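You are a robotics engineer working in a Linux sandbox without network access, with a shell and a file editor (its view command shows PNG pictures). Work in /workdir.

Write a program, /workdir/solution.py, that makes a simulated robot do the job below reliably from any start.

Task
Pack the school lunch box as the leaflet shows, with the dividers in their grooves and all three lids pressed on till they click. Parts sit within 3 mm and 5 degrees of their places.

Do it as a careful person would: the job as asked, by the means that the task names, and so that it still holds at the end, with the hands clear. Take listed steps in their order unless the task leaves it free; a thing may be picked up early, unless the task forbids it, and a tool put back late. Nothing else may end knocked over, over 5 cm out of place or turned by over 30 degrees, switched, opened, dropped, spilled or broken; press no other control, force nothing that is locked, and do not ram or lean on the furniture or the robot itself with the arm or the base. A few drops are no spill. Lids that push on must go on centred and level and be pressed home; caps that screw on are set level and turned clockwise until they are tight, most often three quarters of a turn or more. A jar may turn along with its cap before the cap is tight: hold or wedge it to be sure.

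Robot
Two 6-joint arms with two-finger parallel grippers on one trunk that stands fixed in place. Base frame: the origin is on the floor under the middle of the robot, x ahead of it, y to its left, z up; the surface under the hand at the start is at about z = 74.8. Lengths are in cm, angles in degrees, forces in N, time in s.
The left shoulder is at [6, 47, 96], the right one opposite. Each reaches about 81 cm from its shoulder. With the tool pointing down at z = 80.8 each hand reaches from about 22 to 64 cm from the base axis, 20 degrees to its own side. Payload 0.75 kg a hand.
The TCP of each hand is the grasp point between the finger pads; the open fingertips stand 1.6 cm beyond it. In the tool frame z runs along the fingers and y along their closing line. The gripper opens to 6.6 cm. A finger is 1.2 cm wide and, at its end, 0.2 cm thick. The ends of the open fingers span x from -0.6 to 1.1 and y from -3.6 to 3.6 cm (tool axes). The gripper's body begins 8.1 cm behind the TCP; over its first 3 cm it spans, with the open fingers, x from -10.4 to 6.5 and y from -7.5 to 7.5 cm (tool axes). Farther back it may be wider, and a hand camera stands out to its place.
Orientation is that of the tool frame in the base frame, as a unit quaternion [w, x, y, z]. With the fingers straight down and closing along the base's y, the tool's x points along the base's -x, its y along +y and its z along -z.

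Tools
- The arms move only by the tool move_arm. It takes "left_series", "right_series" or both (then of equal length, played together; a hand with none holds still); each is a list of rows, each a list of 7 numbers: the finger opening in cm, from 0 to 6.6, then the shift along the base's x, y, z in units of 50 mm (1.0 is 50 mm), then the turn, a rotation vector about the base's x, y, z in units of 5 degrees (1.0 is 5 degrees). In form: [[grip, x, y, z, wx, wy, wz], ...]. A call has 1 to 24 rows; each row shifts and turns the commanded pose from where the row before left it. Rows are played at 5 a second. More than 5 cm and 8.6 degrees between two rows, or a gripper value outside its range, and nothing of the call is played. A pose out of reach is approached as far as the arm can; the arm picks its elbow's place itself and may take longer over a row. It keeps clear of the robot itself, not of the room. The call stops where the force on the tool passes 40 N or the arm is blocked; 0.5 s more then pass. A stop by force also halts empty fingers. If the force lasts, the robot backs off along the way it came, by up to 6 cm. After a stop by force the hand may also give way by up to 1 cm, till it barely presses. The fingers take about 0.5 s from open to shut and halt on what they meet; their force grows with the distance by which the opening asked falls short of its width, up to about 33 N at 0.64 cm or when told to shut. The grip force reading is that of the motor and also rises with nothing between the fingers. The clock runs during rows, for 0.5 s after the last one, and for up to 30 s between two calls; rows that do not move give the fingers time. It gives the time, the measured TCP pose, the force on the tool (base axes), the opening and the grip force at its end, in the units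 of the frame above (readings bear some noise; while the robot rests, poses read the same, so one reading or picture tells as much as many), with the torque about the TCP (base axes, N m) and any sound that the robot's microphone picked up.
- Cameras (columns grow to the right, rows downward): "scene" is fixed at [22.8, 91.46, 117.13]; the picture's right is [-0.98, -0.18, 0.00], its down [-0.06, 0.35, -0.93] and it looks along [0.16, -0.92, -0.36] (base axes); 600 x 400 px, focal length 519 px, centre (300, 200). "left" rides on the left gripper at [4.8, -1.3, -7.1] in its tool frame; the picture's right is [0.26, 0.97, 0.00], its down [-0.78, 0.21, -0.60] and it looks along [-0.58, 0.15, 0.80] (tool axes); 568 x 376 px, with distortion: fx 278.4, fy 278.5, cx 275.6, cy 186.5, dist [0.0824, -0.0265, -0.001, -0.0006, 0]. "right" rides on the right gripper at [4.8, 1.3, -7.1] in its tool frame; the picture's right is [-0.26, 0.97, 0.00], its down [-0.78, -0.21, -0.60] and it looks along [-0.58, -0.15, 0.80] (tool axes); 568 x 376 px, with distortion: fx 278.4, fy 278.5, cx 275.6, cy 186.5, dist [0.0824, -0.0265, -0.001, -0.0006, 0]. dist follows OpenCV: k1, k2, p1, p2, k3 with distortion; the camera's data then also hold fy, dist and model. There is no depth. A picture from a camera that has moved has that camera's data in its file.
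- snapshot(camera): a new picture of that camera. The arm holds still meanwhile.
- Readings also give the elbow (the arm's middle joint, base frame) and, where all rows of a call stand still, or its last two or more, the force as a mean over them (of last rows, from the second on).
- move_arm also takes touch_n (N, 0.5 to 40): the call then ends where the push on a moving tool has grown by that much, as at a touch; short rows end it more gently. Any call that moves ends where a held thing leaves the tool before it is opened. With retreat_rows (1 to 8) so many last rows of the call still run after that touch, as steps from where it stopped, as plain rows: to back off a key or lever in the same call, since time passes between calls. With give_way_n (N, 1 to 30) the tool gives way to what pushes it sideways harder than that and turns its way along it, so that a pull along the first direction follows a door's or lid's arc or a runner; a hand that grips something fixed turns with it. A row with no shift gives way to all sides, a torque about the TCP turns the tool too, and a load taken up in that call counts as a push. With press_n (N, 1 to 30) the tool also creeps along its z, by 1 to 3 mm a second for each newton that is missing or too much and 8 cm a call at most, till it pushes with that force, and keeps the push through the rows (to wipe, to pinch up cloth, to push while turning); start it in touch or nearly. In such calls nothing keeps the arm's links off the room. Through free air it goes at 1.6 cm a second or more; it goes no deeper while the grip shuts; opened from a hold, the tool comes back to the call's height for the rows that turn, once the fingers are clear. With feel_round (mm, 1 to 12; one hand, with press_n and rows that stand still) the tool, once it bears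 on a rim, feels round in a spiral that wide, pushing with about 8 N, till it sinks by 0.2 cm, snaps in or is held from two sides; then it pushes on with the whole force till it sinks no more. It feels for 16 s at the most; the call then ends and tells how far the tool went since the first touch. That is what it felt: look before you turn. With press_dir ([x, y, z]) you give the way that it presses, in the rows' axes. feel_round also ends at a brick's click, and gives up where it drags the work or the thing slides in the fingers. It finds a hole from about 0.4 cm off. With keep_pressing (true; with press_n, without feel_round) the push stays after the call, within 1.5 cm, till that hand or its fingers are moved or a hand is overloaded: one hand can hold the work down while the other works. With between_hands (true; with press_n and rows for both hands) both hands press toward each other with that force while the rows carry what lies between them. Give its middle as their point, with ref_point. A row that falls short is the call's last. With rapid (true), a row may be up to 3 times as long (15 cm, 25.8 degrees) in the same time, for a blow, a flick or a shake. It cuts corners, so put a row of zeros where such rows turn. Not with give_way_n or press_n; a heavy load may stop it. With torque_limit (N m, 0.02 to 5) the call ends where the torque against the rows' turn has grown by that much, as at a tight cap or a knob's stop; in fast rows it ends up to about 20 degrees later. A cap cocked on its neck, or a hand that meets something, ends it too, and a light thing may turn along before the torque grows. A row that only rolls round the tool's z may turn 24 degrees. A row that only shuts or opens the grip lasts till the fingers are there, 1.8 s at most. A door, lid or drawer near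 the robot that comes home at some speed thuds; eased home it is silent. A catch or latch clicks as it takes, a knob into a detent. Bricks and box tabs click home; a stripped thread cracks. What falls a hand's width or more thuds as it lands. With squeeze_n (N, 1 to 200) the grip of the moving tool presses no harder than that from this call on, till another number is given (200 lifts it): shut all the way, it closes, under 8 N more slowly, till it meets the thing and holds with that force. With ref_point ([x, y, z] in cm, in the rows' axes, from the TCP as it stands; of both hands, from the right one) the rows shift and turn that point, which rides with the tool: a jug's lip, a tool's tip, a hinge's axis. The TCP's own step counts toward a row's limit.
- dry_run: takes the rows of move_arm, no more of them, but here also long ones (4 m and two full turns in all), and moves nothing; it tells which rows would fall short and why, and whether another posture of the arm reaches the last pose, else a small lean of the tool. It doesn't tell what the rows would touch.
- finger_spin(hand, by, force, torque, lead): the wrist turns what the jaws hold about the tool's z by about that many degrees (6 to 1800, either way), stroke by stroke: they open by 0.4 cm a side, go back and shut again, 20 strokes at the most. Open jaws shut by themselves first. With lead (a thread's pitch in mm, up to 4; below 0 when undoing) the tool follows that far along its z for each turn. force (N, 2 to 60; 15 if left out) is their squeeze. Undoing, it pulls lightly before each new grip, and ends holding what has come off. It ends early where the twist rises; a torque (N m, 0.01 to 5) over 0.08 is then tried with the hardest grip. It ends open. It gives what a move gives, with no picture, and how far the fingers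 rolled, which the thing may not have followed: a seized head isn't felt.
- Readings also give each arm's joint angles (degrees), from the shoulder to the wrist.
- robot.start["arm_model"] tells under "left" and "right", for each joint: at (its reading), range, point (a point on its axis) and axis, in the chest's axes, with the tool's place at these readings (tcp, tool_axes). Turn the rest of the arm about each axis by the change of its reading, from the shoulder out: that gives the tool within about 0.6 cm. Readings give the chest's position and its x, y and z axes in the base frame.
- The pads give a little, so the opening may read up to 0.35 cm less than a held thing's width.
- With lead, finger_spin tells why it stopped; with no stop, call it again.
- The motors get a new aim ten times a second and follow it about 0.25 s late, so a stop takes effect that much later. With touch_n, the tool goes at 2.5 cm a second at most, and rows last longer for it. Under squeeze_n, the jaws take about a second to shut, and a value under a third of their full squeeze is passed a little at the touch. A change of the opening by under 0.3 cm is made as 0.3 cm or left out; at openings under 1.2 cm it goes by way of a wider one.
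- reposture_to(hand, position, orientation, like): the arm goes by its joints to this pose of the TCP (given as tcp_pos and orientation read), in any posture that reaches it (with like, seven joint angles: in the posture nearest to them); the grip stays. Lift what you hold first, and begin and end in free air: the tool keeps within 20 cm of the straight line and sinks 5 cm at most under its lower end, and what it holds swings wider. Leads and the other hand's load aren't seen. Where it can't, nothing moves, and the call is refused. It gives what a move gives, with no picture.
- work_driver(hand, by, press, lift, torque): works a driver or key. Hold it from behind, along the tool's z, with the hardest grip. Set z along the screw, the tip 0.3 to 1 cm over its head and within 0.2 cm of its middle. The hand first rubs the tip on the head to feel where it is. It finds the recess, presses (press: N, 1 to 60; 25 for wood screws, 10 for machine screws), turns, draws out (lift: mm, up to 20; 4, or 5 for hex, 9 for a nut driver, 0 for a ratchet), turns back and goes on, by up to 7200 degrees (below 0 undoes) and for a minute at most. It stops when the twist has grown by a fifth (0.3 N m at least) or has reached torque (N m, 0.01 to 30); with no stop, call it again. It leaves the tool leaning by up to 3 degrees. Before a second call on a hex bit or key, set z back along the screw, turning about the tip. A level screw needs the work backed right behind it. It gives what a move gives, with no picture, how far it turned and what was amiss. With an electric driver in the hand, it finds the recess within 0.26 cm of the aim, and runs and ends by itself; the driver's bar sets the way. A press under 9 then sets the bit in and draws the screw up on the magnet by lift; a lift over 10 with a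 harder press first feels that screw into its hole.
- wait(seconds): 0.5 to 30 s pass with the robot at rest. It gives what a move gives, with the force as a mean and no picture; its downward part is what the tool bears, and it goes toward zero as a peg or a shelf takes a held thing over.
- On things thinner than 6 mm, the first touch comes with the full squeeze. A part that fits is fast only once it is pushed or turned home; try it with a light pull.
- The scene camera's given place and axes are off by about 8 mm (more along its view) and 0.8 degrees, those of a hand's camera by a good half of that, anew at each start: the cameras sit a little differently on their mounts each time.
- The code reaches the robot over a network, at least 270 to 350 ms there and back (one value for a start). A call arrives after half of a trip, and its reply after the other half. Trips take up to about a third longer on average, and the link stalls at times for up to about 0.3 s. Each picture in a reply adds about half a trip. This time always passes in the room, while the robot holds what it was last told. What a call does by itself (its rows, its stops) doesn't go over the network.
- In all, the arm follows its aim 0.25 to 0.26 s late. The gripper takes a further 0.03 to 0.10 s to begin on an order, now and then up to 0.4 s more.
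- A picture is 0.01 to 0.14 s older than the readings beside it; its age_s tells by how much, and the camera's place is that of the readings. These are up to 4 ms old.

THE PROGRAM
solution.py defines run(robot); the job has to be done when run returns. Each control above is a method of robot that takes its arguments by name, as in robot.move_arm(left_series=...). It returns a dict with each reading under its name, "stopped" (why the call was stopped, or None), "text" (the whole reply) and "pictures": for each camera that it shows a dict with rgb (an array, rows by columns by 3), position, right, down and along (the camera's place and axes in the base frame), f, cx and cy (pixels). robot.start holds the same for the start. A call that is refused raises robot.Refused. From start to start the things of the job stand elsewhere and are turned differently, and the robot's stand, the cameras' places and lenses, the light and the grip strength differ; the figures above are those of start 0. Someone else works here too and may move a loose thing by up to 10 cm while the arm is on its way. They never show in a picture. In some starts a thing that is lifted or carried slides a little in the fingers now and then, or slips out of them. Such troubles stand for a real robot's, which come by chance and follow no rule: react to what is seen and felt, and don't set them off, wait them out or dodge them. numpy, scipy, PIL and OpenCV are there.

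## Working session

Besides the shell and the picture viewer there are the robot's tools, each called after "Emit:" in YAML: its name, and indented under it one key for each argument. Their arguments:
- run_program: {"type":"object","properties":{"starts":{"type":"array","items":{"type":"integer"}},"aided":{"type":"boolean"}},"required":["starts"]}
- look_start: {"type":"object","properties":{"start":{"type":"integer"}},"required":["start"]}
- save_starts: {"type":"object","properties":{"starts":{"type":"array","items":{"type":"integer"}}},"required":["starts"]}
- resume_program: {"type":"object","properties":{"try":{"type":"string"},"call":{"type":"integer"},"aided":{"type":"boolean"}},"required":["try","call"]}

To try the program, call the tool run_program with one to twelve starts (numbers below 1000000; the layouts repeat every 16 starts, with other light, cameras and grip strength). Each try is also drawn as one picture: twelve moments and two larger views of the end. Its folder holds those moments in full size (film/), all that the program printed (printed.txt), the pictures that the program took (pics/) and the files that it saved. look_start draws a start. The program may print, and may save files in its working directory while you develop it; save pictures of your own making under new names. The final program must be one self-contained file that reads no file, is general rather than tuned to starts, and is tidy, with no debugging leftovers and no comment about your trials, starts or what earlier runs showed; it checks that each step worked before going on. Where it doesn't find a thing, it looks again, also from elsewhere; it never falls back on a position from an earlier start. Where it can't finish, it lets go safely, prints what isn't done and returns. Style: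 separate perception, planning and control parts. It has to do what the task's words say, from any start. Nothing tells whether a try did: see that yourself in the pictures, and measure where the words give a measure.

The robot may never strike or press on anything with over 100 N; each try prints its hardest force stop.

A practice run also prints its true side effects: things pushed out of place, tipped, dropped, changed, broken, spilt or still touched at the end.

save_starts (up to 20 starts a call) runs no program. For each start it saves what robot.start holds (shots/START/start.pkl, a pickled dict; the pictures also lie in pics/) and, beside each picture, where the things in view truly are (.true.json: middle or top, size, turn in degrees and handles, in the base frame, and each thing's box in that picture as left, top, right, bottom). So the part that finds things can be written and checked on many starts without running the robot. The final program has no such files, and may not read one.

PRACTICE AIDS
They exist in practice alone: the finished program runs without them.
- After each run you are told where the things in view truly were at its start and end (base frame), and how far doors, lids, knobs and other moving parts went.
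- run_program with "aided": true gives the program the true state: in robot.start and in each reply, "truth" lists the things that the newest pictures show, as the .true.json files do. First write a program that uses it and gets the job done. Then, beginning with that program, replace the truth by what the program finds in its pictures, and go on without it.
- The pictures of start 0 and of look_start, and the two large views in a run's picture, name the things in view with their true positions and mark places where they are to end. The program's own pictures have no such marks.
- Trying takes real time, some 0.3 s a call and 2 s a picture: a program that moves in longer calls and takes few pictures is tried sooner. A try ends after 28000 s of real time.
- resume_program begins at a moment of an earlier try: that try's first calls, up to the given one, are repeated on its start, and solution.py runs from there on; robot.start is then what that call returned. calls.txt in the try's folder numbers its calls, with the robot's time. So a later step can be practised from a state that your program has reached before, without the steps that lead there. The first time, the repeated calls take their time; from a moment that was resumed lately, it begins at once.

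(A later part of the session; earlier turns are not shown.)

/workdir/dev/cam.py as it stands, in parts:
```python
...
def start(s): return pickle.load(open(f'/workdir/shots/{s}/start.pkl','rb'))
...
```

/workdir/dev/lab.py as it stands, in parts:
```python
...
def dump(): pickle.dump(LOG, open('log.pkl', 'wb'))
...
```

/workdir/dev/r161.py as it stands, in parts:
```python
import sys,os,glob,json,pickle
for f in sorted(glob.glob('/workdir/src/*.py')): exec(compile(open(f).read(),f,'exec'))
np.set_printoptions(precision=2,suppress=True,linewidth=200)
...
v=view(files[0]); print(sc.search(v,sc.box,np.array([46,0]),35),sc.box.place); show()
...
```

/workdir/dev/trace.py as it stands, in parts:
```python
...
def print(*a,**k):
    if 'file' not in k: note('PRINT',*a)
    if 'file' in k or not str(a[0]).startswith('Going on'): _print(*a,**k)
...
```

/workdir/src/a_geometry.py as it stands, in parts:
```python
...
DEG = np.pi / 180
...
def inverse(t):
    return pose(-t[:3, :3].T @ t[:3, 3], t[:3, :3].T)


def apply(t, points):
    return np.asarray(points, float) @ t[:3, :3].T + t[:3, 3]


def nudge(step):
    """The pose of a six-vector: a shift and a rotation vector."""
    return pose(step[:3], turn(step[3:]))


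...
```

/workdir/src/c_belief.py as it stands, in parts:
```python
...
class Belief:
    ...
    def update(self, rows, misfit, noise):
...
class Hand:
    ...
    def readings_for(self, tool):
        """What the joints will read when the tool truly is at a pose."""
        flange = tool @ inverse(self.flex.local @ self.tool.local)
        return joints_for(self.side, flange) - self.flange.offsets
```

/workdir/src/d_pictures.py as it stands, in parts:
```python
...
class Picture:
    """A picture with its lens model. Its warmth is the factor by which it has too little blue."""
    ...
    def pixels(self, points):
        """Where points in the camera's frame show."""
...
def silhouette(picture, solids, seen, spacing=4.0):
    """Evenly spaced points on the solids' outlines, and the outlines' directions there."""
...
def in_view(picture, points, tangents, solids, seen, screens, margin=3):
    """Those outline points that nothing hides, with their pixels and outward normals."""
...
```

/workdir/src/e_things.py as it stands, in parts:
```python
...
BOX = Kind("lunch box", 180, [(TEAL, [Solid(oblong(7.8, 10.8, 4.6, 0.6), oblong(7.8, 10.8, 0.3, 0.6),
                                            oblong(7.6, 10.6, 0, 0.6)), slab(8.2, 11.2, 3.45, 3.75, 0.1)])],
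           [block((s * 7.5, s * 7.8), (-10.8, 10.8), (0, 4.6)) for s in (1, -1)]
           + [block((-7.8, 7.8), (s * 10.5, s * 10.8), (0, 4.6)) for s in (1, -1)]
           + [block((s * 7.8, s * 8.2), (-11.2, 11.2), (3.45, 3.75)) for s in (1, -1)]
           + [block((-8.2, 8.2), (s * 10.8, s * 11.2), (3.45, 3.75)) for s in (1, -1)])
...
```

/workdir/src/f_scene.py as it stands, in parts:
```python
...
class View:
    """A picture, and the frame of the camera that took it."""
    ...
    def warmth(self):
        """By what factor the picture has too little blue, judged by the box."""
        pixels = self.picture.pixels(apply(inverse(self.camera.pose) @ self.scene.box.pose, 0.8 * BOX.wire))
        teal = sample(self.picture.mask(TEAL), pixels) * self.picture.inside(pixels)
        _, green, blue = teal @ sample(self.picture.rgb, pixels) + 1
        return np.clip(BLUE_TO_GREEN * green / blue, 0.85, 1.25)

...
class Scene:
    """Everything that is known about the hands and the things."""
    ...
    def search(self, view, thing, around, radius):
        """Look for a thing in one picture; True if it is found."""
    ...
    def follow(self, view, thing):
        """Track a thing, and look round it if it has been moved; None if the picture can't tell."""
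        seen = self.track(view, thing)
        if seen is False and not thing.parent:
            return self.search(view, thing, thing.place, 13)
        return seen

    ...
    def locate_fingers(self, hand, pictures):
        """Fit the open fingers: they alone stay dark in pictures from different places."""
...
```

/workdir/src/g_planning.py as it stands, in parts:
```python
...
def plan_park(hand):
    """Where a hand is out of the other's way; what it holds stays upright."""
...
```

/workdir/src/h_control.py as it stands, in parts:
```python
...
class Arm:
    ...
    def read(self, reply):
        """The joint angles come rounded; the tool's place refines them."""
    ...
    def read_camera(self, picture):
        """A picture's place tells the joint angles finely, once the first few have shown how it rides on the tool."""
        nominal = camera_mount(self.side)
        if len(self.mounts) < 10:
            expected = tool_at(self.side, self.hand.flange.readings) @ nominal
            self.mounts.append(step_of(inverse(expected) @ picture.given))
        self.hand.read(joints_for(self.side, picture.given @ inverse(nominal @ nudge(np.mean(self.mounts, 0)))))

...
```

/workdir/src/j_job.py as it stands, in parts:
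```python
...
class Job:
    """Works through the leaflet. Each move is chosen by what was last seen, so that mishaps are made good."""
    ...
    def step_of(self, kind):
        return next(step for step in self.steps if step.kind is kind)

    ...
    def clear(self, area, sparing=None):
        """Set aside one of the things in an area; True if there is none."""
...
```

```bash
cd /workdir && cat >> dev/r161.py <<'E'
    p=apply(inverse(v.camera.pose),sc.box.place+Z); print('      box at pixel',v.picture.pixels(p),'dist %.1f'%np.linalg.norm(p), 'readings',h.flange.readings)
E
python dev/r161.py 026_start161 17 | grep -A1 png | awk '/png/{printf "%s ",$1} /box at/{print}'; python dev/r161.py 027_start161 11| grep -A1 png | awk '/png/{printf "%s ",$1} /box at/{print}'
```

```text
008_left.png       box at pixel [273.4  134.85] dist 34.3 readings [-44.07   4.49 102.92   1.78  64.16 -11.47]
010_left.png       box at pixel [282.33 124.75] dist 25.4 readings [-46.83  28.41  77.91   3.34  71.91 -48.91]
013_left.png       box at pixel [269.64 108.49] dist 24.9 readings [-31.91  23.04  88.11  -7.58  63.98  45.39]
015_left.png       box at pixel [274.05 122.34] dist 29.9 readings [-42.37  39.24  49.58   3.49 103.58   7.26]
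018_left.png       box at pixel [281.38 138.43] dist 23.8 readings [-42.24  11.31 119.48   2.56  26.95  -8.42]
020_left.png       box at pixel [271.04 130.55] dist 32.2 readings [-65.03  14.95  99.23  24.09  61.21 -82.4 ]
024_right.png       box at pixel [274.61 135.21] dist 27.0 readings [57.24 39.16 71.28 -1.07 44.58  1.93]
027_right.png       box at pixel [282.8  110.29] dist 35.0 readings [ 45.81  27.23  78.8   16.14  52.81 -45.35]
029_right.png       box at pixel [271.82 112.52] dist 36.0 readings [58.35 22.11 85.74 -2.1  46.54 -0.75]
032_right.png       box at pixel [270.49 123.45] dist 32.1 readings [ 66.2   31.6   77.61 -17.65  47.    32.74]
034_right.png       box at pixel [268.87 117.69] dist 40.1 readings [58.66 14.83 91.96 -1.06 47.95 -1.34]
037_right.png       box at pixel [271.08 131.09] dist 38.6 readings [ 71.97  21.59  88.32 -22.86  48.17  43.9 ]
039_right.png       box at pixel [279.6  104.38] dist 38.9 readings [ 43.44  16.92  95.06  24.29  44.03 -51.25]
042_right.png       box at pixel [262.33 122.27] dist 45.0 readings [59.28 10.77 87.77 -0.11 60.08 -1.38]
044_right.png       box at pixel [265.03 138.41] dist 44.5 readings [ 77.43  26.94  66.06 -18.35  72.71  50.41]
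047_right.png       box at pixel [283.13 106.61] dist 45.5 readings [ 35.63  16.3   83.12  22.24  64.74 -60.84]
008_left.png       box at pixel [272.55 131.78] dist 34.1 readings [-43.65   4.75 102.49   1.39  64.09 -11.85]
010_left.png       box at pixel [282.08 122.38] dist 25.4 readings [-46.4   28.26  77.9    2.86  72.   -47.73]
013_left.png       box at pixel [277.41 122.2 ] dist 25.6 readings [-31.23  20.29  92.41  -8.37  62.52  47.64]
015_left.png       box at pixel [272.67 132.12] dist 30.3 readings [-40.75  35.92  54.84   1.76 101.41   9.53]
018_left.png       box at pixel [276.18 131.8 ] dist 24.0 readings [-41.32  10.41 120.48   1.92  25.84  -6.32]
022_right.png       box at pixel [270.58 118.46] dist 24.8 readings [57.2  44.53 61.36 -1.21 49.28  1.96]
024_right.png       box at pixel [282.82 119.06] dist 33.1 readings [ 46.27  32.17  72.35  15.7   56.81 -40.49]
027_right.png       box at pixel [271.46 134.37] dist 34.1 readings [59.37 26.7  81.37 -2.76 49.47  3.54]
029_right.png       box at pixel [276.27 129.6 ] dist 30.1 readings [ 66.3   37.24  69.2  -17.95  52.61  35.22]
032_right.png       box at pixel [274.77 133.15] dist 37.9 readings [60.24 20.67 85.1  -4.12 52.71  5.05]
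```

```bash
cd /workdir && cat > dev/cal.py <<'E'
"""Replay the calibration pictures of a run under small noise. usage: cal.py RUN N trials"""
import sys,os,glob,json,pickle
for f in sorted(glob.glob(os.environ.get('SRC','/workdir/src')+'/*.py')): exec(compile(open(f).read(),f,'exec'))
np.set_printoptions(precision=2,suppress=True,linewidth=220)
RUN=sys.argv[1]
files=sorted(glob.glob(f'/workdir/runs/{RUN}/pics/*.png'),key=lambda f:int(os.path.basename(f).split('_')[0]))[3:]
def load(f):
    c=json.load(open(f[:-4]+'.json')); c['rgb']=np.ascontiguousarray(cv2.imread(f)[...,::-1]); return c
class Fake:
    Refused=KeyError; start=pickle.load(open('/workdir/shots/161/start.pkl','rb')); f=None
    def snapshot(s,camera): return {'pictures':{camera:load(s.f)},'text':''}
_fit=View.fit; FITS=[]
def fit(s,*a): r=_fit(s,*a); FITS.append(r); return r
View.fit=fit
def show(): r='>'.join(f'{f.matched}/{f.expected}' for f in FITS[:2]); FITS.clear(); return r
for trial in range(int(sys.argv[3])):
    rng=np.random.default_rng(trial)
    fake=Fake(); job=Job(fake); sc=job.scene
    for a in job.mover.arms.values():
        a.read_camera(Picture(fake.start['pictures'][a.side])); a.mounts=[a.mounts[0]+rng.normal(0,1,6)*[.02,.02,.02,.05,.05,.05]]*10
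        a.hand.read(a.hand.readings_for(plan_park(a.hand)))
    def view(f):
        fake.f=f; return job.mover.view(job.mover.arms['left' if 'left' in f else 'right'])
    v=view(files[0]); sc.search(v,sc.box,np.array([46,0]),35); show()
    pics={'left':[],'right':[]}; W={'left':[],'right':[]}; loc={'left':False,'right':False}; out=[]
    for f in files[1:int(sys.argv[2])]:
        v=view(f); side='left' if 'left' in f else 'right'; h=sc.hands[side]
        r=sc.follow(v,sc.box); out.append(str(r)[0]+show())
        if r: W[side].append(v.warmth()); h.warmth=np.median(W[side])
        pics[side].append(v.picture)
        loc[side]=loc[side] or (len(pics[side])>3 and sc.locate_fingers(h,pics[side]))
    print(trial,sc.hands['left'].flange.offsets,sc.box.place,' '.join(out),flush=True)
E
time python dev/cal.py 026_start161 7 24
```

```text
0 [ 0.12 -0.27 -0.03 -0.45 -1.37  3.5 ] [46.78 13.04 74.84] T124/133 T188/188 T128/140 T185/188 N86/162>102/170 T114/133
1 [ 0.22 -0.38  0.22 -0.05 -1.39  3.13] [46.97 13.46 74.85] T124/133 T188/188 T128/140 T195/195 T100/162>103/170 T115/135
2 [ 0.01 -0.69  0.44 -0.03 -1.24  2.56] [46.93 13.62 74.86] T124/133 T188/188 T106/138>130/141 T179/181 T100/158>103/169 T116/134
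3 [ 0.12 -0.3   0.04 -0.44 -1.44  3.42] [46.79 13.03 74.84] T124/133 T189/189 T128/140 T186/187 N87/161>101/170 T114/133
4 [ 0.06 -0.67  0.46 -0.01 -1.24  2.53] [46.95 13.69 74.86] T124/133 T132/166>185/185 T106/138>133/141 T172/174 T100/160>102/169 T116/134
5 [ 0.13 -0.3   0.03 -0.44 -1.4   3.44] [46.79 13.05 74.84] T124/133 T188/188 T128/140 T191/193 N88/161>99/170 T113/133
6 [ 0.01 -0.7   0.43 -0.05 -1.22  2.56] [46.92 13.61 74.86] T124/133 T188/188 T106/138>130/141 T179/181 T97/153>102/169 T115/133
7 [ 0.07 -0.58  0.3  -0.11 -1.1   2.69] [46.91 13.66 74.86] T124/133 T186/186 T106/138>128/140 T187/190 T106/150>106/170 T116/133
8 [ 0.06 -0.72  0.5   0.01 -1.28  2.58] [46.99 13.7  74.86] T124/133 T132/166>188/188 T108/138>129/141 T172/174 T100/159>103/169 T117/134
9 [ 0.13 -0.29 -0.01 -0.45 -1.38  3.43] [46.8  13.04 74.84] T124/133 T188/188 T128/140 T190/192 N86/161>100/170 T113/133
10 [ 0.04 -0.67  0.44 -0.02 -1.22  2.54] [46.95 13.67 74.86] T124/133 T101/173>188/188 T106/138>130/141 T174/176 T98/157>102/169 T116/134
11 [ 0.18 -0.46  0.44 -0.19 -1.52  3.3 ] [46.82 13.35 74.85] T124/133 T189/189 T128/140 T184/185 T89/161>100/169 T113/132
12 [ 0.24 -0.33  0.19 -0.01 -1.43  3.04] [47.02 13.47 74.85] T124/133 T188/188 T128/140 T200/200 T99/160>103/170 T111/135
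13 [ 0.12 -0.28  0.03 -0.43 -1.43  3.38] [46.79 13.02 74.84] T124/133 T189/189 T128/140 T182/185 N87/161>102/170 T114/134
14 [ 0.03 -0.71  0.45 -0.03 -1.25  2.6 ] [46.95 13.63 74.86] T124/133 T189/189 T107/138>133/141 T175/177 T98/156>102/169 T115/133
15 [ 0.18 -0.44  0.42 -0.17 -1.5   3.36] [46.84 13.36 74.85] T124/133 T189/189 T128/140 T194/195 T90/161>101/170 T113/133
16 [ 0.23 -0.32  0.17 -0.04 -1.37  3.09] [46.98 13.46 74.85] T124/133 T188/188 T128/140 T202/203 T98/158>101/169 T112/136
17 [ 0.12 -0.32  0.02 -0.44 -1.41  3.5 ] [46.79 13.04 74.84] T124/133 T188/188 T128/140 T182/184 N87/164>99/169 T113/133
18 [ 0.09 -0.29  0.01 -0.44 -1.4   3.49] [46.76 13.01 74.84] T125/133 T188/188 T129/140 T184/187 N82/162>103/170 T114/134
19 [ 0.17 -0.45  0.42 -0.19 -1.52  3.24] [46.83 13.34 74.85] T124/133 T189/189 T128/140 T190/191 T92/160>104/170 T112/131
20 [ 0.17 -0.42  0.38 -0.2  -1.47  3.29] [46.82 13.34 74.85] T124/133 T189/189 T128/140 T180/183 T91/165>99/169 T113/132
21 [ 0.13 -0.3  -0.01 -0.46 -1.38  3.43] [46.79 13.03 74.84] T124/133 T188/188 T129/140 T187/189 N86/162>102/170 T112/133
22 [ 0.07 -0.6   0.34 -0.07 -1.16  2.56] [46.95 13.66 74.86] T124/133 T187/188 T106/138>130/141 T188/190 T100/152>102/169 T115/134
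23 [ 0.18 -0.14 -0.05  0.02 -1.45  3.03] [47.1  13.3  74.85] T124/133 T189/189 T126/140 T146/171 T97/157>95/174 T115/136
real	0m29.012s
user	0m28.851s
sys	0m0.464s
```

```bash
cd /workdir && python - <<'E'
s=open('dev/cal.py').read()
s=s.replace("r=sc.follow(v,sc.box); out.append(str(r)[0]+show())",
"""p=apply(inverse(v.camera.pose),sc.box.place+Z); aim=v.picture.pixels(p)-(275.1,130); errs.append(np.linalg.norm(aim))
        if '010_' in f and os.environ.get('FORCE'): sc.chances=lambda t:[(t.pose,sc.FLAT,0.1)]
        r=sc.follow(v,sc.box); out.append(str(r)[0]+show()); sc.__dict__.pop('chances',None)""").replace("out=[]","out=[]; errs=[]").replace("sc.box.place,' '.join(out)","sc.box.place,'aim',np.round(errs).astype(int),' '.join(out)")
open('dev/cal.py','w').write(s)
E
FORCE=1 python dev/cal.py 026_start161 17 14 | cut -c1-330; python dev/cal.py 027_start161 11 2
```

```text
0 [ 1.82 -0.17 -0.11 -0.4  -1.35  2.99] [47.09 14.2  74.86] aim [ 2  3 19  6  6  3 14 12 22 10 14  5 25 14 13 25] T124/133 T188/188 T128/140 T185/188 N86/162>102/170 T114/133 T135/141 T130/133 T107/136>117/136 T109/147>111/147 T102/129>108/129 T89/111 T157/161 T96/112 T58/71 T137/137
1 [ 1.58 -0.28  0.13 -0.04 -1.37  2.7 ] [47.06 14.35 74.88] aim [ 2  3 18  6  7  2 17 12 22  9 14  5 26 15 13 25] T124/133 T188/188 T128/140 T195/195 T100/162>103/170 T115/135 T135/141 T130/133 T108/135 T109/148>110/146 T102/129>108/129 T89/110 T157/161 T95/112 T59/72 T137/137
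2 [ 1.21 -0.6   0.36 -0.02 -1.22  2.2 ] [46.91 14.41 74.88] aim [ 2  3 17  8  8  2 18 12 22  9 14  5 26 15 13 25] T124/133 T188/188 T106/138>130/141 T179/181 T100/158>103/169 T116/134 T135/141 T130/134 T108/135 T108/146>110/146 T103/129>109/129 T89/111 T157/161 T96/112 T58/71 T137/137
3 [ 1.84 -0.21 -0.03 -0.39 -1.4   2.99] [47.08 14.21 74.87] aim [ 2  3 18  6  6  3 12 12 22 10 14  4 25 15 12 25] T124/133 T189/189 T128/140 T186/187 N87/161>101/170 T114/133 T135/141 T131/133 T107/136>117/136 T109/147>111/147 T100/128>108/129 T88/111>89/111 T157/161 T97/113 T59/72 T137/137
4 [ 1.07 -0.65  0.49  0.2  -1.02  1.77] [46.7  14.59 74.88] aim [ 2  3 16 12 12  1 21 11 22 10 14  4 26 14 12 25] T124/133 T132/166 T82/132>131/137 T197/201 T106/151>104/169 T110/133 T134/141 T130/131 T107/135>117/136 T108/145>109/145 T99/128>105/129 T89/111 T156/160 T95/112 T58/71 T137/137
5 [ 1.81 -0.2  -0.06 -0.39 -1.37  2.96] [47.08 14.2  74.86] aim [ 2  3 18  6  6  2 13 12 22 10 14  4 25 14 12 25] T124/133 T188/188 T128/140 T191/193 N88/161>99/170 T113/133 T135/141 T131/133 T107/136>117/136 T109/147>111/147 T100/128>108/129 T89/111 T157/161 T97/113 T59/72 T137/137
6 [ 1.22 -0.61  0.35 -0.04 -1.2   2.21] [46.9  14.4  74.88] aim [ 2  3 17  8  8  2 18 12 22  9 14  5 26 15 13 25] T124/133 T188/188 T106/138>130/141 T179/181 T97/153>102/169 T115/133 T135/141 T130/134 T107/135>117/137 T108/146>110/146 T102/129>108/129 T89/111 T157/161 T95/112 T58/71 T137/137
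7 [ 1.29 -0.48  0.21 -0.11 -1.08  2.29] [46.88 14.45 74.89] aim [ 2  3 19  7  7  3 19 12 22  9 14  4 26 15 13 25] T124/133 T186/186 T106/138>128/140 T187/190 T106/150>106/170 T116/133 T135/141 T130/133 T105/135>117/136 T109/146>109/145 T100/128>108/129 T89/111 T157/161 T95/112 T59/72 T137/137
8 [ 1.01 -0.7   0.52  0.21 -1.05  1.81] [46.71 14.54 74.88] aim [ 2  3 16 11 12  1 21 10 22 10 14  4 26 14 12 25] T124/133 T132/166 T82/134>131/139 T199/203 T107/153>100/172 T110/133 T134/141 T130/131 T108/135 T108/145>108/145 T99/128>106/129 T89/111 T156/160 T95/112 T58/71 T137/137
9 [ 1.83 -0.19 -0.1  -0.4  -1.35  2.95] [47.08 14.2  74.86] aim [ 2  3 18  6  6  3 13 12 22 10 14  4 26 14 13 25] T124/133 T188/188 T128/140 T190/192 N86/161>100/170 T113/133 T135/141 T130/133 T108/136>117/137 T109/147>111/147 T100/128>106/128 T88/111>88/111 T157/161 T95/112 T59/72 T137/137
10 [ 1.91 -0.41  0.62  0.42 -2.22  2.66] [47.37 13.9  74.81] aim [ 2  3  3  5  9  3 10 10 22 10 14  5 25 14 13 25] T124/133 T101/173 T124/138 T164/167 T101/167>86/178 T109/131 T135/141 T132/133 T105/136>117/137 T108/146>110/147 T99/128>106/129 T89/111 T156/160 T98/115 T57/70 T137/137
11 [ 1.69 -0.35  0.33 -0.17 -1.5   2.79] [47.   14.34 74.88] aim [ 2  3 18  6  7  4 16 12 22 10 14  5 26 14 13 25] T124/133 T189/189 T128/140 T184/185 T89/161>100/169 T113/132 T135/141 T130/133 T108/135 T111/148>111/146 T102/129>108/129 T90/111 T157/161 T95/112 T58/71 T137/137
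12 [ 1.6  -0.23  0.1  -0.01 -1.4   2.61] [47.11 14.36 74.88] aim [ 2  3 18  6  7  3 16 12 22  9 14  5 26 15 12 25] T124/133 T188/188 T128/140 T200/200 T99/160>103/170 T111/135 T135/141 T130/133 T108/135 T109/147>111/147 T102/129>106/128 T88/110 T157/161 T96/112 T59/72 T137/137
13 [ 1.81 -0.19 -0.05 -0.38 -1.41  2.88] [47.08 14.19 74.86] aim [ 2  3 17  6  6  2 13 12 22 10 14  4 25 14 13 25] T124/133 T189/189 T128/140 T182/185 N87/161>102/170 T114/134 T135/141 T131/133 T107/136>117/136 T109/147>111/147 T100/128>106/128 T88/111>89/111 T156/160 T97/113 T59/72 T137/137
0 [ 0.55 -0.24 -0.01  0.28 -1.35  2.18] [47.56 14.06 74.84] aim [1 3 3 3 3 3 5 5 1 3] T129/135 T115/166>183/184 T114/137 T128/140 T108/151>106/155 T137/138 T140/142 T104/131>111/132 T121/152>116/151 T102/123
1 [ 0.56 -0.27 -0.    0.27 -1.35  2.21] [47.55 14.05 74.84] aim [1 3 3 3 3 2 5 5 1 3] T129/135 T115/166>183/184 T114/137 T127/139 T109/152>106/155 T137/138 T140/142 T104/131>110/132 T119/152>117/150 T103/123
```

```bash
cd /workdir && sed -i 's/for trial in range(int(sys.argv\[3\])):/for trial in (eval(os.environ["TRIALS"]) if "TRIALS" in os.environ else range(int(sys.argv[3]))):/' dev/cal.py && (FORCE=1 TRIALS='range(0,130)' python dev/cal.py 026_start161 9 0 > tmp/c1.txt & FORCE=1 TRIALS='range(130,260)' python dev/cal.py 026_start161 9 0 > tmp/c2.txt; wait); cat tmp/c1.txt tmp/c2.txt | grep -v "aim \[ *2 *3 1" | cut -c1-260 | head -40
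```

```text
10 [ 1.94 -0.52  0.73  0.41 -2.26  2.88] [47.17 13.92 74.79] aim [ 2  3  3  5  9  3 10 10] T124/133 T101/173 T124/138 T164/167 T101/167>86/178 T109/131 T135/141 T132/133
17 [ 1.95 -0.32  0.02 -0.43 -1.4   3.36] [46.9  14.29 74.84] aim [ 1  3 19  6  6  3 13 12] T124/133 T188/188 T128/140 T182/184 N87/164>99/169 T113/133 T135/141 T130/133
43 [ 1.93 -0.27 -0.04 -0.43 -1.38  3.45] [46.91 14.29 74.84] aim [ 1  3 19  6  6  3 13 12] T124/133 T188/188 T128/140 T180/186 N87/164>100/169 T114/133 T135/141 T131/133
47 [ 1.89 -0.81  1.44  0.03 -3.28  2.36] [46.69 13.8  74.8 ] aim [ 2  3  3  2 11  7  7 11] T124/133 T102/174 T123/138 T131/169>168/172 N83/172>87/179 T80/142>127/134 T135/141 T131/133
48 [ 1.91 -0.29 -0.   -0.43 -1.37  3.28] [46.88 14.3  74.84] aim [ 1  3 18  6  6  3 13 12] T124/133 T189/189 T128/140 T183/186 N87/161>103/170 T113/133 T135/141 T131/133
59 [ 1.58 -0.43  0.15 -0.15 -0.9   2.65] [46.77 14.73 74.87] aim [ 1  3 20  8  7  3 18 12] T124/133 T178/179 T103/138>128/138 T194/198 T104/152>106/169 T112/131 T135/141 T130/133
64 [ 1.9  -0.43  0.4  -0.19 -1.48  3.35] [46.91 14.51 74.86] aim [ 1  2 18  6  6  3 15 12] T125/133 T188/188 T132/140 T198/201 T89/161>101/170 T112/131 T135/141 T130/133
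68 [ 0.82 -0.27  0.08 -1.37 -1.91  5.53] [46.59 12.48 74.8 ] aim [2 3 4 1 2 2 1 1] T124/133 T188/188 T98/154>102/132 T178/179 N81/165>93/173 T127/137 T97/143>96/141 N72/155>94/160
79 [ 1.93 -0.29  0.02 -0.43 -1.39  3.31] [46.88 14.29 74.84] aim [ 1  3 18  6  6  2 13 12] T124/133 T188/188 T129/140 T190/192 N88/161>101/169 T113/133 T135/141 T131/133
80 [ 1.82 -0.36  0.2  -0.04 -1.39  3.18] [46.98 14.55 74.86] aim [ 1  3 18  6  6  2 16 12] T124/133 T188/188 T128/140 T190/191 T98/162>103/170 T118/136 T135/141 T130/133
95 [ 1.94 -0.27  0.   -0.43 -1.36  3.38] [46.89 14.31 74.84] aim [ 1  3 18  6  7  3 14 12] T124/133 T189/189 T128/140 T191/192 N87/162>90/173 T114/133 T135/141 T131/133
97 [ 1.9  -0.79  1.43  0.03 -3.26  2.33] [46.7 13.8 74.8] aim [ 2  3  3  2 11  7  7 11] T124/133 T103/175 T124/138 T131/169>169/172 N85/172>90/178 T79/142>127/134 T135/141 T131/133
99 [ 1.94 -0.52  0.74  0.4  -2.27  2.98] [47.15 13.92 74.79] aim [ 2  3  3  5  9  3  9 11] T124/133 T102/175 T124/138 T165/168 T100/167>86/178 T110/132 T135/141 T132/133
105 [ 1.92 -0.28 -0.   -0.43 -1.35  3.38] [46.86 14.3  74.84] aim [ 1  3 18  6  7  2 14 12] T124/133 T189/189 T128/140 T197/198 N86/161>99/169 T113/133 T135/141 T131/133
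108 [ 0.79 -0.06 -0.4  -0.99 -1.37  5.21] [46.75 12.37 74.87] aim [1 3 5 1 3 7 2 1] T125/133 T188/188 T98/154>100/132 T180/181 T98/156>103/170 T73/127>127/136 T94/144>98/142 N71/155>95/159
111 [ 1.92 -0.29  0.01 -0.42 -1.39  3.41] [46.9  14.29 74.84] aim [ 1  3 18  6  6  2 14 12] T124/133 T188/188 T129/140 T182/186 N86/160>103/170 T114/133 T135/141 T131/133
113 [ 0.77 -0.11 -0.4  -0.96 -1.34  5.24] [46.75 12.37 74.87] aim [2 3 5 1 2 7 2 1] T124/133 T188/188 T98/153>100/132 T181/182 T99/160>93/173 T73/128>127/136 T94/143>96/142 N72/155>93/159
128 [ 1.87 -0.27 -0.02 -0.42 -1.42  3.25] [46.92 14.24 74.84] aim [ 2  2 18  6  6  3 13 12] T125/133 T189/189 T128/140 T181/186 N87/160>102/170 T114/133 T135/141 T132/133
165 [ 0.64 -0.02 -0.55 -0.84 -1.22  4.94] [46.94 12.52 74.83] aim [1 3 5 1 2 7 4 2] T124/133 T189/189 T98/154>102/132 T180/181 T98/162>101/171 T112/135 T95/143>95/142 N72/156>95/159
174 [ 1.57 -0.54  0.24 -0.13 -1.04  2.72] [46.83 14.67 74.87] aim [ 1  3 19  7  7  3 18 12] T124/133 T186/187 T105/138>130/140 T193/196 T107/150>100/168 T114/132 T135/141 T130/133
175 [ 0.57 -0.01 -0.53 -0.83 -1.22  4.95] [46.89 12.5  74.83] aim [2 3 5 0 3 7 4 1] T125/133 T188/188 T98/154>102/132 T184/185 T100/159>96/174 T110/135 T95/142>96/141 N72/156>93/159
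178 [ 1.85 -0.16 -0.01  0.02 -1.44  3.03] [47.14 14.5  74.85] aim [ 1  3 18  6  7  3 15 12] T125/133 T188/188 T130/140 T158/185 T98/159>102/169 T112/136 T135/141 T130/133
182 [ 1.97 -0.28  0.   -0.43 -1.35  3.37] [46.87 14.33 74.84] aim [ 1  3 19  6  7  3 13 12] T125/133 T189/189 T129/140 T190/191 N84/163>101/170 T113/133 T135/141 T130/133
187 [ 1.85 -0.37  0.2  -0.06 -1.37  3.09] [46.97 14.58 74.86] aim [ 1  3 18  6  7  3 17 12] T124/133 T188/188 T128/140 T193/194 T99/162>101/170 T117/136 T135/141 T130/133
188 [ 1.92 -0.28  0.01 -0.43 -1.4   3.24] [46.91 14.28 74.84] aim [ 2  2 17  6  6  2 14 12] T124/133 T188/188 T128/140 T197/198 N87/161>101/170 T114/134 T135/141 T131/133
189 [ 1.83 -0.33  0.19 -0.03 -1.4   3.02] [46.99 14.56 74.86] aim [ 1  3 18  6  7  3 16 12] T124/133 T188/188 T128/140 T185/187 T99/157>100/170 T113/136 T135/141 T130/133
192 [ 1.82 -0.36  0.19 -0.07 -1.35  3.05] [46.96 14.55 74.86] aim [ 1  3 18  6  6  2 16 12] T125/133 T189/189 T129/140 T186/190 T96/162>104/170 T115/134 T135/141 T130/133
197 [ 1.5  -0.66  0.43 -0.05 -1.22  2.43] [46.8  14.63 74.87] aim [ 1  3 18  8  8  3 17 12] T125/133 T189/189 T107/138>130/141 T183/185 T98/156>103/169 T115/133 T135/141 T130/134
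199 [ 1.86 -0.37  0.22 -0.05 -1.4   3.02] [46.98 14.58 74.86] aim [ 1  3 18  6  6  2 16 12] T124/133 T188/188 T128/140 T197/197 T100/162>99/169 T117/136 T135/141 T130/133
201 [ 0.52 -0.05 -0.53 -0.8  -1.24  4.9 ] [46.91 12.45 74.83] aim [2 3 5 1 2 7 4 2] T124/133 T187/187 T98/153>100/132 T180/181 T99/160>96/174 T111/135 T93/143>98/143 N72/156>95/159
202 [ 1.81 -0.36  0.19 -0.06 -1.38  3.13] [46.97 14.53 74.86] aim [ 1  3 18  6  6  2 17 12] T124/133 T188/188 T128/140 T191/192 T96/160>101/170 T122/137 T135/141 T130/133
211 [ 1.58 -0.48  0.2  -0.11 -1.    2.55] [46.82 14.73 74.86] aim [ 2  3 20  8  7  3 19 12] T124/133 T176/176 T105/138>127/137 T195/199 T107/155>109/172 T114/134 T135/141 T130/133
226 [ 1.82 -0.39  0.22 -0.04 -1.39  3.17] [46.98 14.55 74.86] aim [ 1  3 18  6  6  2 17 12] T124/133 T187/187 T128/140 T200/200 T100/162>102/170 T118/136 T135/141 T131/133
248 [ 1.84 -0.37  0.19 -0.08 -1.33  3.2 ] [46.94 14.55 74.86] aim [ 1  3 18  6  6  2 15 12] T125/133 T188/188 T130/140 T199/201 T98/160>101/170 T116/134 T135/141 T130/133
```

```bash
cd /workdir && cat > dev/cal2.py <<'E'
"""Calibration pictures of many runs under random initial errors; which share of fits is wrong? usage: cal2.py TAG part parts trials"""
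import sys,os,glob,json,pickle,time
for f in sorted(glob.glob(os.environ.get('SRC','/workdir/src')+'/*.py')): exec(compile(open(f).read(),f,'exec'))
if os.environ.get('HOOK'): exec(open(os.environ['HOOK']).read())
np.set_printoptions(precision=2,suppress=True,linewidth=220)
TAG,part,parts,trials=sys.argv[1],*map(int,sys.argv[2:5])
runs=sorted(glob.glob('/workdir/runs/02[5-7]_start*'))[part::parts]
@functools.lru_cache(None)
def load(f):
    c=json.load(open(f[:-4]+'.json')); c['rgb']=np.ascontiguousarray(cv2.imread(f)[...,::-1]); return c
class Fake:
    Refused=KeyError; start=pickle.load(open('/workdir/shots/161/start.pkl','rb')); f=None
    def snapshot(s,camera): return {'pictures':{camera:load(s.f)},'text':''}
_ab=Scene.absorb; LAST=[]
def ab(s,view,frame,fit,*a):
    if frame is s.box: LAST.append(fit)
    return _ab(s,view,frame,fit,*a)
Scene.absorb=ab
out={}; t0=time.process_time()
for run_ in runs:
    files=sorted(glob.glob(f'{run_}/pics/*.png'),key=lambda f:int(os.path.basename(f).split('_')[0]))[3:]
    for trial in range(trials):
        rng=np.random.default_rng(trial)
        fake=Fake(); job=Job(fake); sc=job.scene
        for a in job.mover.arms.values():
            a.mounts=[np.zeros(6)]*10
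            a.hand.flange.offsets=rng.normal(0,0.45,6)*[0.9,0.7,0.7,2.5,2.0,4.0]
            a.hand.read(a.hand.readings_for(plan_park(a.hand)))
        def view(f):
            fake.f=f
            for a in job.mover.arms.values():
                if a.side not in f: a.hand.read(a.hand.readings_for(plan_park(a.hand)))
            return job.mover.view(job.mover.arms['left' if 'left' in f else 'right'])
        k=0
        while k<4 and not sc.search(view(files[k]),sc.box,np.array([46,0]),35): k+=1
        if k==4: continue
        pics={'left':[],'right':[]}; W={'left':[],'right':[]}; loc={'left':False,'right':False}; rec=[]
        for f in files[k+1:k+11]:
            v=view(f); side='left' if 'left' in f else 'right'; h=sc.hands[side]; LAST.clear()
            r=sc.follow(v,sc.box); rec.append((os.path.basename(f),(LAST[-1].matched,LAST[-1].expected,LAST[-1].pose) if r else None))
            if r: W[side].append(v.warmth()); h.warmth=np.median(W[side])
            pics[side].append(v.picture)
            loc[side]=loc[side] or (len(pics[side])>3 and sc.locate_fingers(h,pics[side]))
        out[os.path.basename(run_),trial]=rec
    load.cache_clear()
pickle.dump(out,open(f'/workdir/tmp/cal_{TAG}_{part}.pkl','wb')); print(TAG,'cpu per trial %.1f'%((time.process_time()-t0)/len(out)))
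E
cat > dev/cal3.py <<'E'
import sys,glob,pickle,numpy as np,collections
D={}
for f in glob.glob('/workdir/tmp/cal_*_*.pkl'): D.setdefault(f.split('_')[-2],{}).update(pickle.load(open(f,'rb')))
P=collections.defaultdict(list)
for d in D.values():
    for (run,t),rec in d.items():
        for n,r in rec:
            if r: P[run,n].append(r)
REF={}
for k,rs in P.items():
    top=sorted(rs,key=lambda r:-(2*r[0]-r[1]*.7))[:max(3,len(rs)//3)]
    REF[k]=(np.median([r[2][:3,3] for r in top],0),np.median([r[0] for r in top]),np.median([r[1] for r in top]))
for tag in sys.argv[1:]:
    n=w=none=bad=0; worst=collections.Counter()
    for (run,t),rec in D[tag].items():
        e=[np.linalg.norm(r[2][:3,3]-REF[run,nm][0]) if r else None for nm,r in rec]
        n+=len(e); none+=e.count(None); k=sum(x is not None and x>.6 for x in e); w+=k; bad+=k>0
        for (nm,r),x in zip(rec,e):
            if x and x>.6: worst[run[:3]+run[9:],nm[:5],f'{REF[run,nm][1]:.0f}/{REF[run,nm][2]:.0f}']+=1
    print(tag,'trials',len(D[tag]),'with a wrong fit',bad,'| fits',n,'wrong',w,'none',none,worst.most_common(7))
E
time (python dev/cal2.py old 0 2 10 & python dev/cal2.py old 1 2 10; wait); python dev/cal3.py old
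```

```text
old cpu per trial 1.4
old cpu per trial 1.4
old trials 260 with a wrong fit 41 | fits 2600 wrong 69 none 52 [(('026161', '024_r', '135/141'), 7), (('026161', '032_r', '110/147'), 7), (('027161', '013_l', '127/141'), 7), (('027173', '022_r', '132/136'), 7), (('027173', '013_l', '139/141'), 4), (('025153', '025_r', '199/202'), 3), (('025153', '010_l', '115/141'), 2)]
real	3m6.476s
user	6m0.193s
sys	0m8.641s
```

```bash
cd /workdir && cat > dev/hk_ms.py <<'E'
V=os.environ['V']
def scatter(spread):
    levers=np.array([1,1,1]+[BOX.radius*DEG*.7]*3)
    values,vectors=np.linalg.eigh(spread*np.outer(levers,levers))
    sig=np.sqrt(values)
    if V=='a': return [k*s*v/levers for s,v in zip(sig,vectors.T) if s>.25 for k in (1.3,-1.3)]
    if V=='b': return [k*s*v/levers for s,v in zip(sig,vectors.T) if s>.25 for k in (1,-1,2.2,-2.2)]
    if V=='c': return [k*max(1.5*s,1.0)*v/levers for s,v in zip(sig[3:],vectors.T[3:]) for k in (1,-1)] if sig[-1]>.25 else []
_track=Scene.track; _fit=View.fit
def track(self,view,thing):
    first=[True]
    def fit(kind,guess,spread,screens):
        f=_fit(view,kind,guess,spread,screens)
        if first and first.pop() and f.share<.93 and thing is self.box:
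            f=max([f]+[_fit(view,kind,guess@nudge(s),spread/3,screens) for s in scatter(spread)],key=lambda f:f.matched*f.share)
        return f
    view.fit=fit
    try: return _track(self,view,thing)
    finally: del view.fit
Scene.track=track
E
(V=a HOOK=dev/hk_ms.py python dev/cal2.py a 0 1 10 > tmp/a.txt 2>&1 & V=c HOOK=dev/hk_ms.py python dev/cal2.py c 0 1 10 > tmp/c.txt 2>&1; wait); cat tmp/a.txt tmp/c.txt; python dev/cal3.py old a c
```

```text
a cpu per trial 2.0
c cpu per trial 2.0
old trials 260 with a wrong fit 48 | fits 2600 wrong 77 none 52 [(('027171', '010_l', '114/139'), 9), (('026161', '024_r', '135/141'), 7), (('026161', '032_r', '113/147'), 7), (('027161', '013_l', '140/163'), 7), (('027173', '022_r', '130/136'), 6), (('027173', '013_l', '142/146'), 4), (('025153', '025_r', '254/256'), 3)]
a trials 260 with a wrong fit 40 | fits 2600 wrong 69 none 20 [(('027171', '010_l', '114/139'), 9), (('027173', '022_r', '130/136'), 8), (('027173', '013_l', '142/146'), 7), (('026161', '024_r', '135/141'), 5), (('026161', '013_l', '132/139'), 3), (('026161', '032_r', '113/147'), 3), (('027161', '010_l', '188/188'), 3)]
c trials 260 with a wrong fit 64 | fits 2600 wrong 100 none 20 [(('027171', '016_l', '192/204'), 8), (('027172', '018_l', '120/135'), 8), (('027173', '013_l', '142/146'), 8), (('027173', '022_r', '130/136'), 7), (('025144', '013_l', '142/159'), 6), (('025144', '015_l', '112/140'), 6), (('026161', '013_l', '132/139'), 5)]
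```

```bash
cd /workdir && cat > dev/cal4.py <<'E'
import sys,glob,pickle,json,collections,os
for f in sorted(glob.glob('/workdir/src/*.py')): exec(compile(open(f).read(),f,'exec'))
np.set_printoptions(precision=2,suppress=True,linewidth=220)
P=collections.defaultdict(list)
for f in glob.glob('/workdir/tmp/cal_*_*.pkl'):
    for (run_,t),rec in pickle.load(open(f,'rb')).items():
        for n,r in rec:
            if r: P[run_,n].append(r)
rows=[]
for run_,n in [('026_start161','013_left.png'),('026_start161','024_right.png'),('027_start173','022_right.png'),('027_start173','013_left.png'),('027_start171','010_left.png')]:
    cl=[]
    for r in sorted(P[run_,n],key=lambda r:-r[0]/r[1]):
        for c in cl:
            if np.linalg.norm(c[0][2][:3,3]-r[2][:3,3])<.45: c.append(r); break
        else: cl.append([r])
    cl=sorted(cl,key=lambda c:-len(c))[:3]
    f=f'/workdir/runs/{run_}/pics/{n}'; d=json.load(open(f[:-4]+'.json')); d['rgb']=cv2.imread(f)[...,::-1]; pic=Picture(d); ims=[]
    for c in cl:
        m,e,p=c[len(c)//2]; im=(255*(cv2.imread(f)/255.)**.6).astype(np.uint8)
        pts,tg=silhouette(pic,BOX.looks[0][1],p); _,px,_=in_view(pic,pts,tg,BOX.looks[0][1],p,[])
        for x,y in px: cv2.circle(im,(int(round(x)),int(round(y))),1,(0,0,255),-1)
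        cv2.putText(im,f'{run_[9:]} {n[:5]} n{len(c)} {m}/{e} {p[:3,3]}',(3,370),0,.5,(0,255,255),1); ims.append(im)
        print(run_,n,len(c),m,e,step_of(inverse(cl[0][0][2])@p))
    rows.append(np.hstack(ims+[np.zeros_like(ims[0])]*(3-len(ims))))
cv2.imwrite('/workdir/tmp/amb.png',np.vstack(rows))
E
python dev/cal4.py
```

```text
026_start161 013_left.png 12 112 138 [ 0.01 -0.   -0.    1.37  1.1   0.9 ]
026_start161 013_left.png 10 132 139 [ 0.07 -0.71 -0.17  2.37 -0.29  0.96]
026_start161 013_left.png 4 107 135 [ 0.5  -0.68 -0.5   2.81  0.49  0.86]
026_start161 024_right.png 15 135 141 [-0.08 -0.03  0.05 -0.22  0.48  0.13]
026_start161 024_right.png 12 92 141 [-1.01 -0.82  2.94  0.1  -2.95 -0.72]
026_start161 024_right.png 3 114 138 [ 0.31  0.03 -0.38 -1.13 -1.98 -0.72]
027_start173 022_right.png 18 116 137 [ 0.01 -0.01 -0.01 -0.2   0.24 -0.08]
027_start173 022_right.png 7 131 135 [-0.27  0.1   0.49  1.11  2.41  0.44]
027_start173 022_right.png 5 114 134 [ 0.25 -0.14 -0.35 -1.12 -1.33 -0.86]
027_start173 013_left.png 19 141 147 [ 0.01 -0.01 -0.01 -0.03 -0.11  0.08]
027_start173 013_left.png 11 139 141 [-0.02  0.77  0.23 -1.98  0.13 -0.2 ]
027_start171 010_left.png 17 106 140 [ 0.03 -0.   -0.    0.   -0.03 -0.06]
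027_start171 010_left.png 9 114 139 [-0.11 -0.83  0.1   0.14 -0.63  0.41]
027_start171 010_left.png 2 98 139 [-0.45  0.05  0.3   0.48 -0.32  0.11]
```

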